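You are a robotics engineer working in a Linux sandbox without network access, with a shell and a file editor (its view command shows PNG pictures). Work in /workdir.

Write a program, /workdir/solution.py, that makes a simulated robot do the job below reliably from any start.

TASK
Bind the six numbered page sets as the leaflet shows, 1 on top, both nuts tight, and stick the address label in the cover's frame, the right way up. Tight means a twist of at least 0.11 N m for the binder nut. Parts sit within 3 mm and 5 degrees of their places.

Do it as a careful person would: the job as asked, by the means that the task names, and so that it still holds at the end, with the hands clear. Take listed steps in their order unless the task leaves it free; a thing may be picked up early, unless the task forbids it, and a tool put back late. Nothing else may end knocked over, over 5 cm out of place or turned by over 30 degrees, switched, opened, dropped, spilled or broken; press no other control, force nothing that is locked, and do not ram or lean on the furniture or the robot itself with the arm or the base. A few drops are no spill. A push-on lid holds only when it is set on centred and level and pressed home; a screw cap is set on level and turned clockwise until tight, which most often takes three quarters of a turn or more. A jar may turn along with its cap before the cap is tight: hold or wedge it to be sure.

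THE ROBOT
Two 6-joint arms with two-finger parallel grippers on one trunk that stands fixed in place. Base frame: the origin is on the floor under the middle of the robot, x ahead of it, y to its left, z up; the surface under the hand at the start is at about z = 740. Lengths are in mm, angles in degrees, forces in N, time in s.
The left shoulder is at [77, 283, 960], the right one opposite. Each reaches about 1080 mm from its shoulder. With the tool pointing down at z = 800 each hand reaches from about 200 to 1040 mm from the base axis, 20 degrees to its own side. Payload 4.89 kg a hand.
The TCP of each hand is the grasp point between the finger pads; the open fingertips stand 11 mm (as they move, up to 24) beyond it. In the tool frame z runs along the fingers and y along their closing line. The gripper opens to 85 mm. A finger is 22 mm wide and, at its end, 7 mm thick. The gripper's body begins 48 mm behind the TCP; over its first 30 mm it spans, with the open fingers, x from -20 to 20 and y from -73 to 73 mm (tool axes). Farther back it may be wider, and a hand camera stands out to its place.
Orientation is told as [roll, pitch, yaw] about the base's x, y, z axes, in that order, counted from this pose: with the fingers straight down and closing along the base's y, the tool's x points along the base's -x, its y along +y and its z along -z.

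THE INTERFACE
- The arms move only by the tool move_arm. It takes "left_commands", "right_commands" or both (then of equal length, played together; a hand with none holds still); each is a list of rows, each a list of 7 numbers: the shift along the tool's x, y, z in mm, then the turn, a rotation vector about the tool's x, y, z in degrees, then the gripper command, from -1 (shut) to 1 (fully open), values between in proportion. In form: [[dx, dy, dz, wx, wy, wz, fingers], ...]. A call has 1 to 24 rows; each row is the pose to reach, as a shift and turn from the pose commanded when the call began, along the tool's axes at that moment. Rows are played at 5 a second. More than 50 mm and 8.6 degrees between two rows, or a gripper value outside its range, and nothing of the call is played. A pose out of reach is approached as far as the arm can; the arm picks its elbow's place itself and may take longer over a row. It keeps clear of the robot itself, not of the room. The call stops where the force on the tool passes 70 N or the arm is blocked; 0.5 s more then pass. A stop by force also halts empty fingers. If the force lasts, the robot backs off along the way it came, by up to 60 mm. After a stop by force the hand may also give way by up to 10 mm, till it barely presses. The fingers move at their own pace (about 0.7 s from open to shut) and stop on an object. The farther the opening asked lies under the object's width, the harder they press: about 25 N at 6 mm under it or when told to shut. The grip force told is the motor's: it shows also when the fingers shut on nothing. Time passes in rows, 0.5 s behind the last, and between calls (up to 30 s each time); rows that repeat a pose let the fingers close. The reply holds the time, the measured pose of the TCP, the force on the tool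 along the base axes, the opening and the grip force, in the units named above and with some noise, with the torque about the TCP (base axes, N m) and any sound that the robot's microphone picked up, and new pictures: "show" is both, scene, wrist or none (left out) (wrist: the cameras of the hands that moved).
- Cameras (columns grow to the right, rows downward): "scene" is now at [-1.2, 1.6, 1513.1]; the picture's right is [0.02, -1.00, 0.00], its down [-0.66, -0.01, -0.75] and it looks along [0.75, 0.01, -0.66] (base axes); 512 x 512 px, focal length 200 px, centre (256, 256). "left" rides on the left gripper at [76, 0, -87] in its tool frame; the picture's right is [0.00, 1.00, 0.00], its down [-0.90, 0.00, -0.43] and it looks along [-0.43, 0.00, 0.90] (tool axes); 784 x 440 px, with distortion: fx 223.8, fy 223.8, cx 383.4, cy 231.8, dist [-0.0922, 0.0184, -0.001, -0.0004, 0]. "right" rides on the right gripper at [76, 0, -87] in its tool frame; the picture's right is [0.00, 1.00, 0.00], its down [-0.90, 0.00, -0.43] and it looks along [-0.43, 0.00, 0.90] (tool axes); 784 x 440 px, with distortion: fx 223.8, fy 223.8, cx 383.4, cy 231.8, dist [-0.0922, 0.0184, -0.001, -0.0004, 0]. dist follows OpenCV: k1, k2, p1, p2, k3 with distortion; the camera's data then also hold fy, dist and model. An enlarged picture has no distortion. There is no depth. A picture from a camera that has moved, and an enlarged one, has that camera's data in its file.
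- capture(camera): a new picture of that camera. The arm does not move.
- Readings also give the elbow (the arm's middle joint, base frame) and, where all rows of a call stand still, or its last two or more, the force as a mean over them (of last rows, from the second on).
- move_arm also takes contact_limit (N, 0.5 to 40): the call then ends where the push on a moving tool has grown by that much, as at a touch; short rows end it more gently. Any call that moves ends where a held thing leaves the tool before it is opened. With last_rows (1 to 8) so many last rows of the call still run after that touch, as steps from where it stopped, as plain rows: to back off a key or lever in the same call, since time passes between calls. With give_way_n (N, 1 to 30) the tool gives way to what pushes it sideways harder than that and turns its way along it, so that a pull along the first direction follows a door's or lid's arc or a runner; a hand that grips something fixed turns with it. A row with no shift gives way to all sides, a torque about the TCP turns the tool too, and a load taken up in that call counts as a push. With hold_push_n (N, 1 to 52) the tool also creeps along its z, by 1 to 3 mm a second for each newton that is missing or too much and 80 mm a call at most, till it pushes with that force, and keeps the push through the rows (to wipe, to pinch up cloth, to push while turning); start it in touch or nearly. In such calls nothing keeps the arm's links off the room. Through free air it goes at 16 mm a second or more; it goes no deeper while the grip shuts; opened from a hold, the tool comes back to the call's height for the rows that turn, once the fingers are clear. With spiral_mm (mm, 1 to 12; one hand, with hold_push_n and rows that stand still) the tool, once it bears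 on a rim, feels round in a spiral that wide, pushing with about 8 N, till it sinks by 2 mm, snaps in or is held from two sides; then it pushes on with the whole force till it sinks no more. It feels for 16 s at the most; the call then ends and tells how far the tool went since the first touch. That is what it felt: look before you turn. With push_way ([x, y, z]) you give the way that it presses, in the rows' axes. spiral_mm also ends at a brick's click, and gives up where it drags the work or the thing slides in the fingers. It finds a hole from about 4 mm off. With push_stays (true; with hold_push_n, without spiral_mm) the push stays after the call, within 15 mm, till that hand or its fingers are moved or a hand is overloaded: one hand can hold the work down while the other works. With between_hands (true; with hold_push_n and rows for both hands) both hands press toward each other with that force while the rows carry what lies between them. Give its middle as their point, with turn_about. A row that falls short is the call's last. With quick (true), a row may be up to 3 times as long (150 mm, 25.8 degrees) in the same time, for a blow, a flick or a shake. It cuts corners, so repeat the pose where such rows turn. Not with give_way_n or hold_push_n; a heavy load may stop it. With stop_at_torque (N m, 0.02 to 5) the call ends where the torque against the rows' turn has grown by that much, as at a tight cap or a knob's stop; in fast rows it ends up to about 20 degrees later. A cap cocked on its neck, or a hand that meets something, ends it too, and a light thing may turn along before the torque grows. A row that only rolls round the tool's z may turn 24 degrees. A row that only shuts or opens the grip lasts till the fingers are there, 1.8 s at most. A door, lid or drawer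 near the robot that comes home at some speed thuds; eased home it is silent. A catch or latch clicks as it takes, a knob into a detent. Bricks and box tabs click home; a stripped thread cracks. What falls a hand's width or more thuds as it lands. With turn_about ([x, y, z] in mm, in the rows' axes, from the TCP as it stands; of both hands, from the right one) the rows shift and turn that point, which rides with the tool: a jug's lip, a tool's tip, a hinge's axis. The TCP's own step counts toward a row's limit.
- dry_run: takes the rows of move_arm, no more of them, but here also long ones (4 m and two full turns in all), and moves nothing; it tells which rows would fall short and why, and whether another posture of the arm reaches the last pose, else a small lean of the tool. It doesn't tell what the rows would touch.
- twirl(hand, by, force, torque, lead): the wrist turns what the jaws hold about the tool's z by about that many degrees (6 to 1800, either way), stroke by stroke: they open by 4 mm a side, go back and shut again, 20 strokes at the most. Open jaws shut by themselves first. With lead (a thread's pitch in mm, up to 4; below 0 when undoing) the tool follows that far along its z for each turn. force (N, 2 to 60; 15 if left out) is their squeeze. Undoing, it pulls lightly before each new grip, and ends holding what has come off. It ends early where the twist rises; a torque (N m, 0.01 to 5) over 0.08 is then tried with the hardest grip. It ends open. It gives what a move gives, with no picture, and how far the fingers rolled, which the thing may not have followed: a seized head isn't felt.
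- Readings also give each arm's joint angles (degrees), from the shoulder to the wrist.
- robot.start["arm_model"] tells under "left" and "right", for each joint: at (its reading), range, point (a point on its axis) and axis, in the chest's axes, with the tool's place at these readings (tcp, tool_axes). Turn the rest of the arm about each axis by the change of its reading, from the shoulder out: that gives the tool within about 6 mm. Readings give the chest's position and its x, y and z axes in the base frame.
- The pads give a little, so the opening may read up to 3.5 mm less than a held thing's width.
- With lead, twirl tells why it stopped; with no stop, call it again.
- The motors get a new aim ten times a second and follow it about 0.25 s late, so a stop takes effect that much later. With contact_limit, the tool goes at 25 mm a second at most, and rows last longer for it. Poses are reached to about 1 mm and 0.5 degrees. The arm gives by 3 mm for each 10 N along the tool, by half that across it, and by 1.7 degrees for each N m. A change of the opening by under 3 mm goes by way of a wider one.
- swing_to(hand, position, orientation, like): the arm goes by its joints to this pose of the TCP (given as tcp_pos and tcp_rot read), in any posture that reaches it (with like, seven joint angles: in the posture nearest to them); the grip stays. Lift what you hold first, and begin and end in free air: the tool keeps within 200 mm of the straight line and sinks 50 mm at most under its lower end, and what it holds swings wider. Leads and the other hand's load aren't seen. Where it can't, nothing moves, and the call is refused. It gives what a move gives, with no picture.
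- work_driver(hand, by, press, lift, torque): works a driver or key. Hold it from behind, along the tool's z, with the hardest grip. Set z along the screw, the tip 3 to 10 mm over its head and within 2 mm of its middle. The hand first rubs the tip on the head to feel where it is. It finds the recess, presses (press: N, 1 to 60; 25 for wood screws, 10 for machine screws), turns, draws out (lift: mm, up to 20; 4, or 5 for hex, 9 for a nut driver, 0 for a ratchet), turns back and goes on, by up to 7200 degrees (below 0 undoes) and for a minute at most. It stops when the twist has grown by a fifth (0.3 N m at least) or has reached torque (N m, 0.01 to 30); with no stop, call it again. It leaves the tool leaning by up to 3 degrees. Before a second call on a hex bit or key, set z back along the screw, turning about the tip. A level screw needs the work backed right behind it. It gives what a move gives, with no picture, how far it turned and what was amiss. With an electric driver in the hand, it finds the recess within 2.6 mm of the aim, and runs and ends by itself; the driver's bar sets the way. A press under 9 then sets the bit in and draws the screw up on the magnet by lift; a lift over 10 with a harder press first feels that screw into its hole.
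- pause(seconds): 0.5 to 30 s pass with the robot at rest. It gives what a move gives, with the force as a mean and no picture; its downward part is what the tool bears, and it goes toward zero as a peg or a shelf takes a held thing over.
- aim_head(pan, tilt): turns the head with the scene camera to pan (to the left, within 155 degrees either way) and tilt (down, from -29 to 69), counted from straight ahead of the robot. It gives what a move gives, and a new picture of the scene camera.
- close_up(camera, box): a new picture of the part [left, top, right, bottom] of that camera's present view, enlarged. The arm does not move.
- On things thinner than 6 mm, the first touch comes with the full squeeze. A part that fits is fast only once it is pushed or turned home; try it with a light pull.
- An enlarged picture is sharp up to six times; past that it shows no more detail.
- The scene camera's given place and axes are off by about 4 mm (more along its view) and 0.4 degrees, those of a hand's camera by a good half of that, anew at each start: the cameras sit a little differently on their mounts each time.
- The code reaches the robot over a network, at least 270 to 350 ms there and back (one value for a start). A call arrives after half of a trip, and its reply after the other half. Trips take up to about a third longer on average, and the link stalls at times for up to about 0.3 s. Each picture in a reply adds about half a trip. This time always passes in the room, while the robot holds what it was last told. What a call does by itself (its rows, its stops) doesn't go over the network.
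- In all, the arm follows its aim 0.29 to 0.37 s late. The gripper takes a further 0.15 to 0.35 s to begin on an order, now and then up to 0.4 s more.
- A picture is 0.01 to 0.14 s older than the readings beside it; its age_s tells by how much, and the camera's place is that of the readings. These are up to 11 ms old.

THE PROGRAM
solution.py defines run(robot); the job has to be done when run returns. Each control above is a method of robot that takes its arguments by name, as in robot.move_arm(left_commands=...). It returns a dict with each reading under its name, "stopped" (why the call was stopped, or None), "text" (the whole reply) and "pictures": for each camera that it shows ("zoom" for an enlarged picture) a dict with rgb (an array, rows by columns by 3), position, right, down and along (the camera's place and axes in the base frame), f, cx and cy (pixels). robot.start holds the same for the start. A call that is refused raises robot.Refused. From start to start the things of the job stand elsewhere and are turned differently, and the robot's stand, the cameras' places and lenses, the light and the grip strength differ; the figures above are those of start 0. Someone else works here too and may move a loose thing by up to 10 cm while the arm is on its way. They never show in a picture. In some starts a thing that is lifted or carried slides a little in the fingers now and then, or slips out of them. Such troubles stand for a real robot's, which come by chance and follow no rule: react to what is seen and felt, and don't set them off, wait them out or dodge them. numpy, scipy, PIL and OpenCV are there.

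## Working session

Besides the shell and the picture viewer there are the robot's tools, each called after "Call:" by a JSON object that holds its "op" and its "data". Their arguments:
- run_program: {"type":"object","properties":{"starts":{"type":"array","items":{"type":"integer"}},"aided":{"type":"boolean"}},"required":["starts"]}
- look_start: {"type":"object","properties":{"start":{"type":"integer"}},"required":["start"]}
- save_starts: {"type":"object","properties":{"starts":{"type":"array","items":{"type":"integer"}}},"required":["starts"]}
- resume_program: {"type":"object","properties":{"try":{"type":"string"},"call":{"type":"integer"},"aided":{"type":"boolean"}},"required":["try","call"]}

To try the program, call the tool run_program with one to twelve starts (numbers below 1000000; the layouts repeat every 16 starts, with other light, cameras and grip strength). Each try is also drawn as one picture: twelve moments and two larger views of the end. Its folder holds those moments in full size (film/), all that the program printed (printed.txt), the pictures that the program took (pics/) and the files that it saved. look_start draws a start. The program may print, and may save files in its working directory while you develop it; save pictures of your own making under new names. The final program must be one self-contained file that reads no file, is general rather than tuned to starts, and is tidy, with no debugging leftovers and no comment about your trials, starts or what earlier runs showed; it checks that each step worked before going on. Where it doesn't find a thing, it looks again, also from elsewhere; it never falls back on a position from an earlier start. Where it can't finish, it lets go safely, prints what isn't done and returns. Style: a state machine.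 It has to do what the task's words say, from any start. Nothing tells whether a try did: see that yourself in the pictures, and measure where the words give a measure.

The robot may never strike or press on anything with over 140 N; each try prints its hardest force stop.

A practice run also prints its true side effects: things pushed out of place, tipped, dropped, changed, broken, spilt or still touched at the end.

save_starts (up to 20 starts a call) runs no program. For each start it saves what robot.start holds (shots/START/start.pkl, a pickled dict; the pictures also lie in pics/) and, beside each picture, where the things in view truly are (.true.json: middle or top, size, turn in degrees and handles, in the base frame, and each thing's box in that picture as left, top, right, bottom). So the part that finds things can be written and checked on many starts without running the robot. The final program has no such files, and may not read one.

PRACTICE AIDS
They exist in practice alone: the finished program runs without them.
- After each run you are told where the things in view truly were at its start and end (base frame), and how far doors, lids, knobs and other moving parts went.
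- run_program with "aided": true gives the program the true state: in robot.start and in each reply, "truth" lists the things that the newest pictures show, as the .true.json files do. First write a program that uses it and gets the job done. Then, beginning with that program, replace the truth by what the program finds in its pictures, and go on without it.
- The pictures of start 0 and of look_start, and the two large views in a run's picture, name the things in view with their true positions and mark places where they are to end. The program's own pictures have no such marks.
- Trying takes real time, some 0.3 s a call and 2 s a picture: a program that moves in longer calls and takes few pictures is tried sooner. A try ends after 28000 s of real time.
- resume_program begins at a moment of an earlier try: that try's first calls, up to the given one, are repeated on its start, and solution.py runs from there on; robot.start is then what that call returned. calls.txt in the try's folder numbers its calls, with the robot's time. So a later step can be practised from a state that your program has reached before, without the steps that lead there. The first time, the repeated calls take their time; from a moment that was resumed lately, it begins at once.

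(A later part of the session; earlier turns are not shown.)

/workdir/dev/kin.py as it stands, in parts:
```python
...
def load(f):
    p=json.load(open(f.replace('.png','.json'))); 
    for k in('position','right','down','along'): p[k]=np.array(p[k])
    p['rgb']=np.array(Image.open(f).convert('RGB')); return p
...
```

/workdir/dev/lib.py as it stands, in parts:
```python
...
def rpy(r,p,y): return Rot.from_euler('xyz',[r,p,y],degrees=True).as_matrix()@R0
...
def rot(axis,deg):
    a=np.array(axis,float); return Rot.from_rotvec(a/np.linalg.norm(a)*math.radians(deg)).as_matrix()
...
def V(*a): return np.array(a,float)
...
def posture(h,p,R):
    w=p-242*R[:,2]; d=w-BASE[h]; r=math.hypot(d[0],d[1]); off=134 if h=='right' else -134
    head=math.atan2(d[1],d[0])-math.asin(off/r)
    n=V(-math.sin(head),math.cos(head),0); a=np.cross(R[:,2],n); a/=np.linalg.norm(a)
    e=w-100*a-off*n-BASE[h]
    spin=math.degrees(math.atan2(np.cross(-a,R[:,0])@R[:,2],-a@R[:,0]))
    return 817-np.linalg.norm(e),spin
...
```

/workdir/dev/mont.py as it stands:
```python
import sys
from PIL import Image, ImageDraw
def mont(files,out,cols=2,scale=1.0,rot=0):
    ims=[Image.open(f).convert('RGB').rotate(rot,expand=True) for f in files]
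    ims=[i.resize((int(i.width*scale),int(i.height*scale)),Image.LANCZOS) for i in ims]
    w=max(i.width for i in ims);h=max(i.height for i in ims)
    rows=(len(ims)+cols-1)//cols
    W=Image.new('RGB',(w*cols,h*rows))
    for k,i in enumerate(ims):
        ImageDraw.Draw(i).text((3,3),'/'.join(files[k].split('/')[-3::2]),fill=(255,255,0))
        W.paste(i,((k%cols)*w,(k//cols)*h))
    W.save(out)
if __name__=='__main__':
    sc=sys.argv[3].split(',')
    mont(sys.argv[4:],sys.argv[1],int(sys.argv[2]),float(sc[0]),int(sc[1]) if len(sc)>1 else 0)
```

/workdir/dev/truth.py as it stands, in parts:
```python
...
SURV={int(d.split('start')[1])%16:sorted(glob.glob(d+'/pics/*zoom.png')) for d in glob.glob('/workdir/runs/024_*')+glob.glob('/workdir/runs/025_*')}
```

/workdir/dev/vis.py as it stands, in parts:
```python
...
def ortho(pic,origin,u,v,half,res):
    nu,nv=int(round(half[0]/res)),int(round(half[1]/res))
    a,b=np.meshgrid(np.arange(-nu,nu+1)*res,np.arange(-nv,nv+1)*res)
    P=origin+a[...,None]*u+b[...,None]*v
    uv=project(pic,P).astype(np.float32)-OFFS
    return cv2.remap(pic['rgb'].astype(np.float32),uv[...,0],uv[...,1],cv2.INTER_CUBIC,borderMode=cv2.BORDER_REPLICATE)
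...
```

View /workdir/pics/m.png

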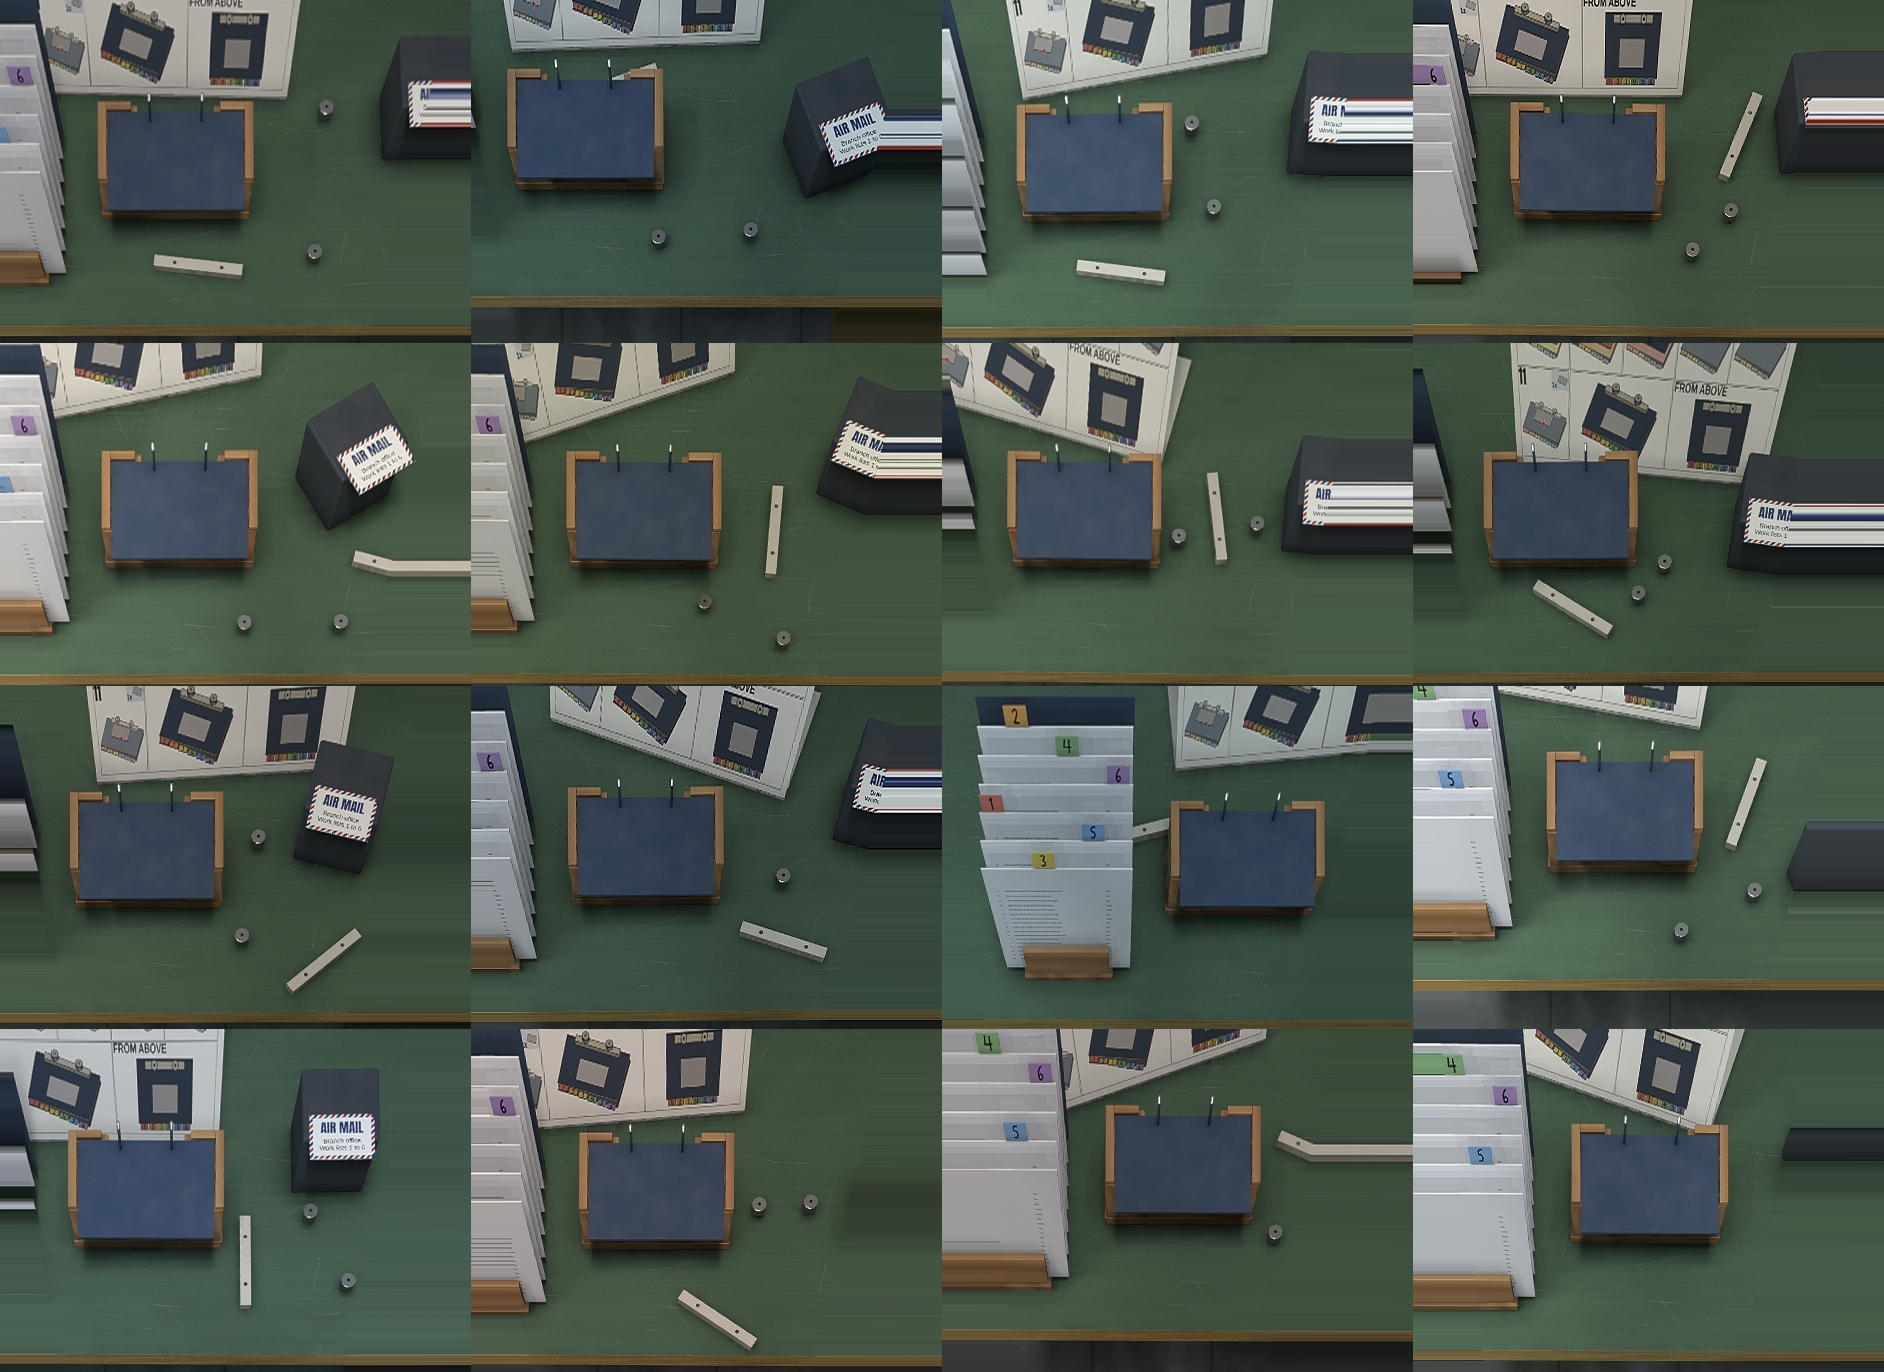

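```bash
cd /workdir; Z=($(ls runs/007_start3/pics/*zoom.png)); Y=($(ls runs/008_start3/pics/*zoom.png)); python3 dev/mont.py pics/m.png 3 0.8 ${Z[2]} ${Z[3]} ${Z[4]} ${Z[13]} ${Z[15]} ${Z[16]} ${Y[0]} ${Y[1]} ${Y[3]} ${Y[4]} ${Y[6]} ${Y[7]}
```

```text
(no output)
```

View /workdir/pics/m.png

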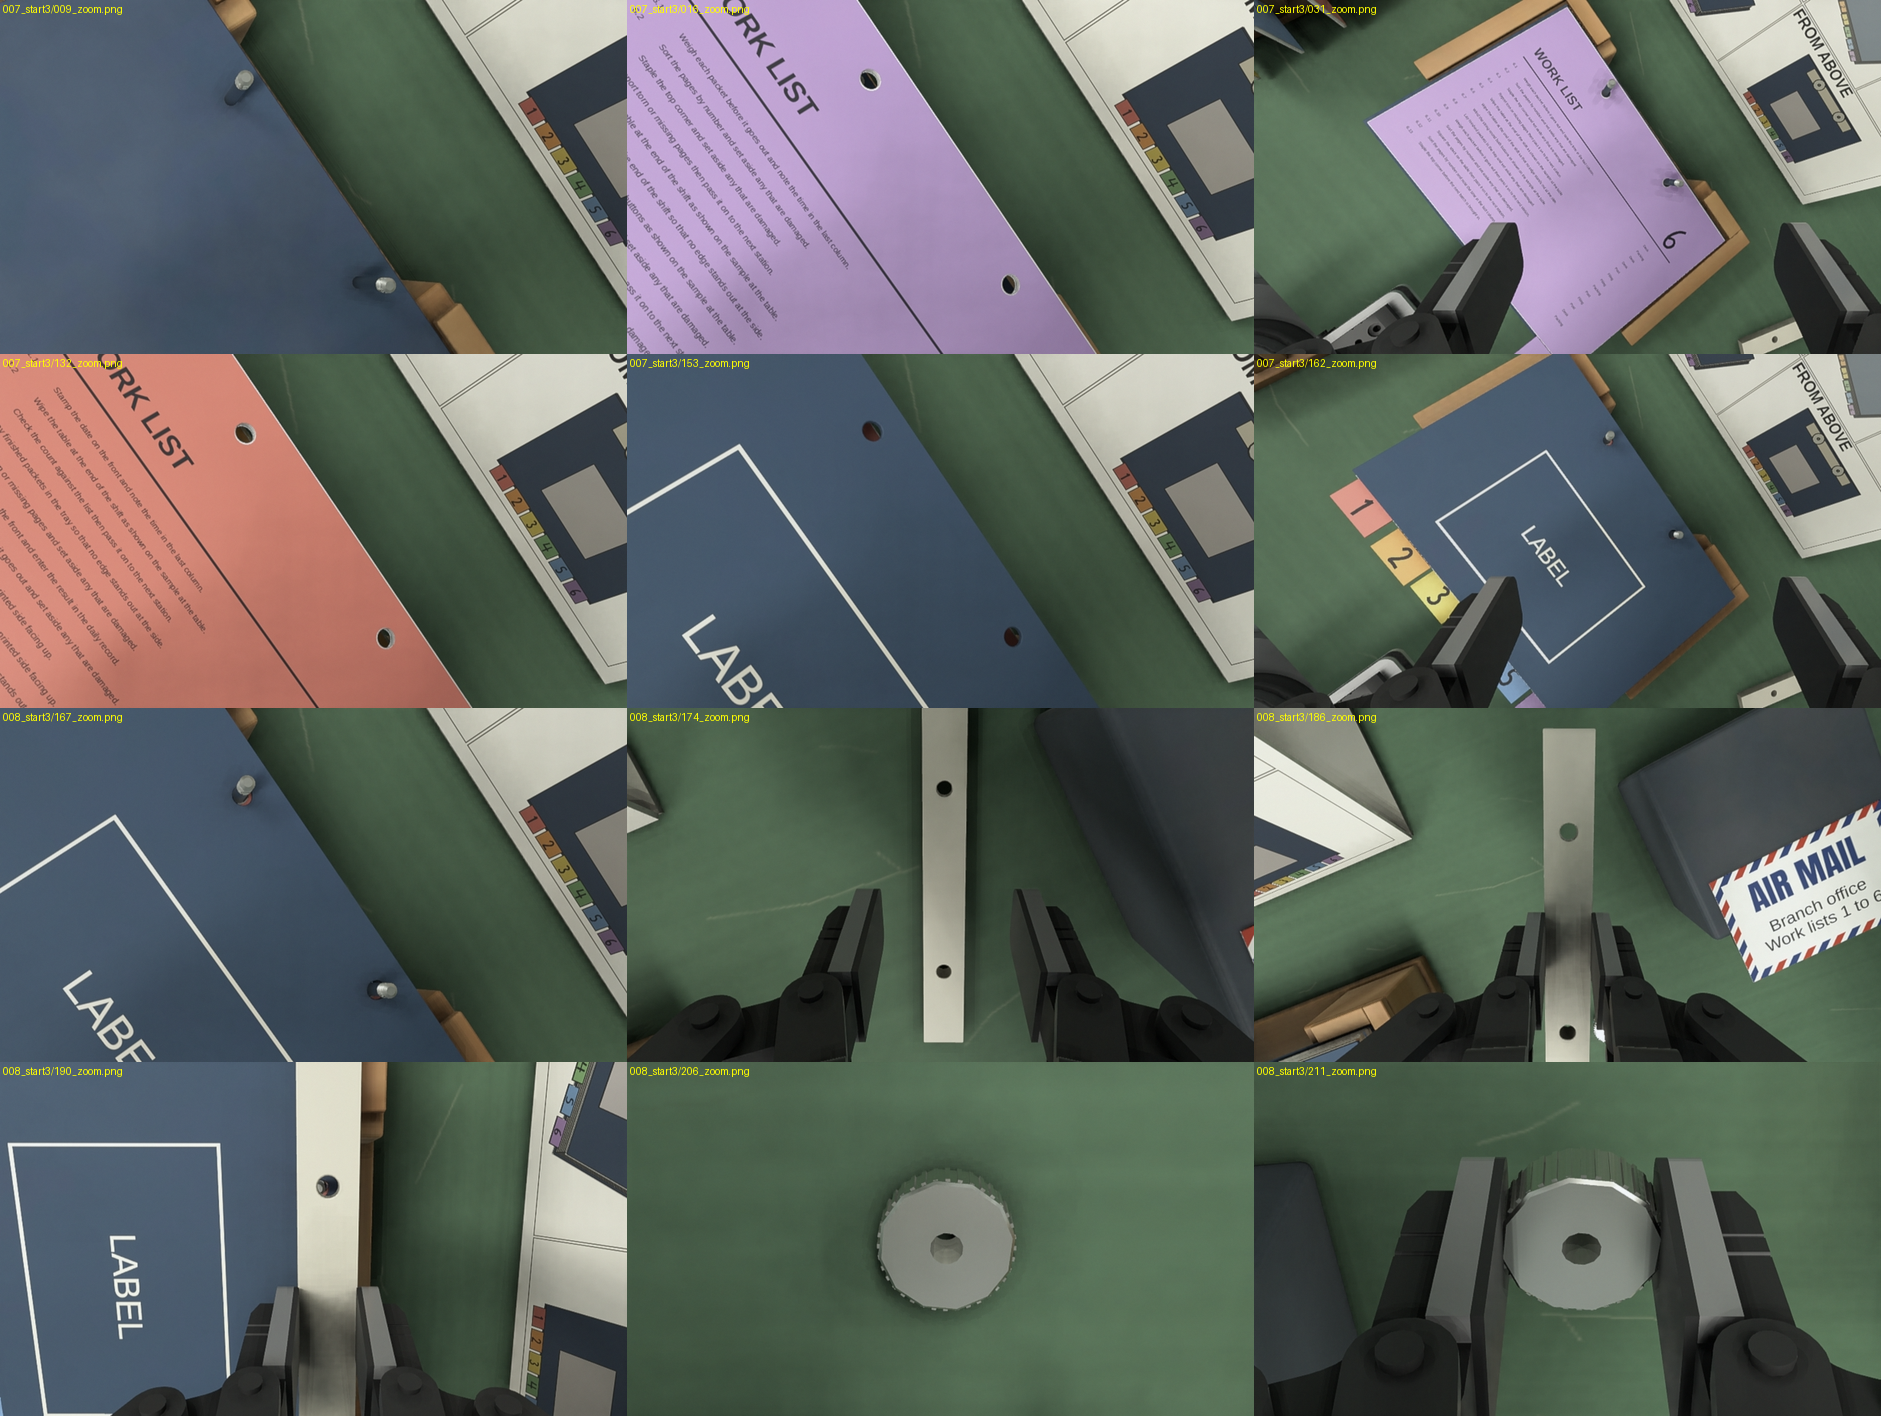

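```bash
cd /workdir/dev; cat > t2.py <<'E'
from vis import *
from truth import *
np.set_printoptions(precision=0,suppress=True,linewidth=200)
for B in [(810,0),(810,50),(810,-100),(810,-200),(860,100),(860,-50),(860,-100)]:
    for slot in (4,5,6):
        xs=B[0]-123+34*slot+3; ys=B[1]+290; top=896+4*slot
        print(B,slot,[ (lean,round(posture('left',V(xs,ys,top+24+dz)-19*(rot(X,-lean)@rpy(0,0,90))[:,2]-19*Z,rot(X,-lean)@rpy(0,0,90))[0])) for lean in (-40,-20,0,10,20,30,40,50) for dz in (40,)])
ims=[]
for s,k,c,z in((1,7,(860,100),815),(1,7,(860,100),740),(1,4,(839,390),790),(10,7,(810,-200),815),(10,7,(810,-200),740),(10,4,(789,90),790)):
    im=ortho(load(SURV[s][k]),V(*c,z),-Y,-X,(150,150),0.5).clip(0,255).astype(np.uint8).copy()
    for t in range(0,601,100): cv2.line(im,(t,0),(t,600),(255,255,0),1); cv2.line(im,(0,t),(600,t),(255,255,0),1)
    ims.append(im); print(load(SURV[s][k])['position'])
Image.fromarray(np.vstack([np.hstack(ims[:3]),np.hstack(ims[3:])])).save('../pics/m.png')
E
python3 t2.py
```

```text
(810, 0) 4 [(-40, 73), (-20, 89), (0, 103), (10, 110), (20, 117), (30, 122), (40, 126), (50, 127)]
(810, 0) 5 [(-40, 42), (-20, 56), (0, 70), (10, 77), (20, 83), (30, 88), (40, 92), (50, 93)]
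(810, 0) 6 [(-40, 10), (-20, 23), (0, 37), (10, 43), (20, 49), (30, 55), (40, 58), (50, 60)]
(810, 50) 4 [(-40, 92), (-20, 101), (0, 110), (10, 114), (20, 117), (30, 119), (40, 119), (50, 117)]
(810, 50) 5 [(-40, 59), (-20, 68), (0, 76), (10, 80), (20, 83), (30, 85), (40, 86), (50, 84)]
(810, 50) 6 [(-40, 27), (-20, 35), (0, 43), (10, 46), (20, 49), (30, 52), (40, 53), (50, 51)]
(810, -100) 4 [(-40, 29), (-20, 55), (0, 82), (10, 95), (20, 107), (30, 119), (40, 129), (50, 136)]
(810, -100) 5 [(-40, -1), (-20, 24), (0, 49), (10, 62), (20, 74), (30, 85), (40, 95), (50, 102)]
(810, -100) 6 [(-40, -32), (-20, -8), (0, 17), (10, 29), (20, 41), (30, 51), (40, 61), (50, 68)]
(810, -200) 4 [(-40, -24), (-20, 12), (0, 49), (10, 68), (20, 86), (30, 103), (40, 118), (50, 131)]
(810, -200) 5 [(-40, -53), (-20, -18), (0, 18), (10, 36), (20, 53), (30, 70), (40, 84), (50, 97)]
(810, -200) 6 [(-40, -81), (-20, -48), (0, -14), (10, 4), (20, 20), (30, 36), (40, 51), (50, 63)]
(860, 100) 4 [(-40, 60), (-20, 64), (0, 66), (10, 66), (20, 66), (30, 65), (40, 63), (50, 58)]
(860, 100) 5 [(-40, 27), (-20, 30), (0, 32), (10, 33), (20, 33), (30, 32), (40, 30), (50, 26)]
(860, 100) 6 [(-40, -7), (-20, -4), (0, -2), (10, -1), (20, -1), (30, -1), (40, -3), (50, -7)]
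(860, -50) 4 [(-40, 8), (-20, 28), (0, 48), (10, 57), (20, 66), (30, 74), (40, 81), (50, 85)]
(860, -50) 5 [(-40, -23), (-20, -4), (0, 15), (10, 24), (20, 32), (30, 40), (40, 47), (50, 51)]
(860, -50) 6 [(-40, -55), (-20, -37), (0, -19), (10, -10), (20, -1), (30, 6), (40, 13), (50, 17)]
(860, -100) 4 [(-40, -14), (-20, 11), (0, 36), (10, 48), (20, 60), (30, 71), (40, 80), (50, 88)]
(860, -100) 5 [(-40, -44), (-20, -21), (0, 3), (10, 15), (20, 27), (30, 37), (40, 46), (50, 54)]
(860, -100) 6 [(-40, -75), (-20, -53), (0, -29), (10, -18), (20, -7), (30, 3), (40, 12), (50, 20)]
[ 953.   28. 1131.]
[ 953.   28. 1131.]
[ 710.  315. 1162.]
[ 988. -228. 1143.]
[ 988. -228. 1143.]
[ 660.   14. 1161.]
```

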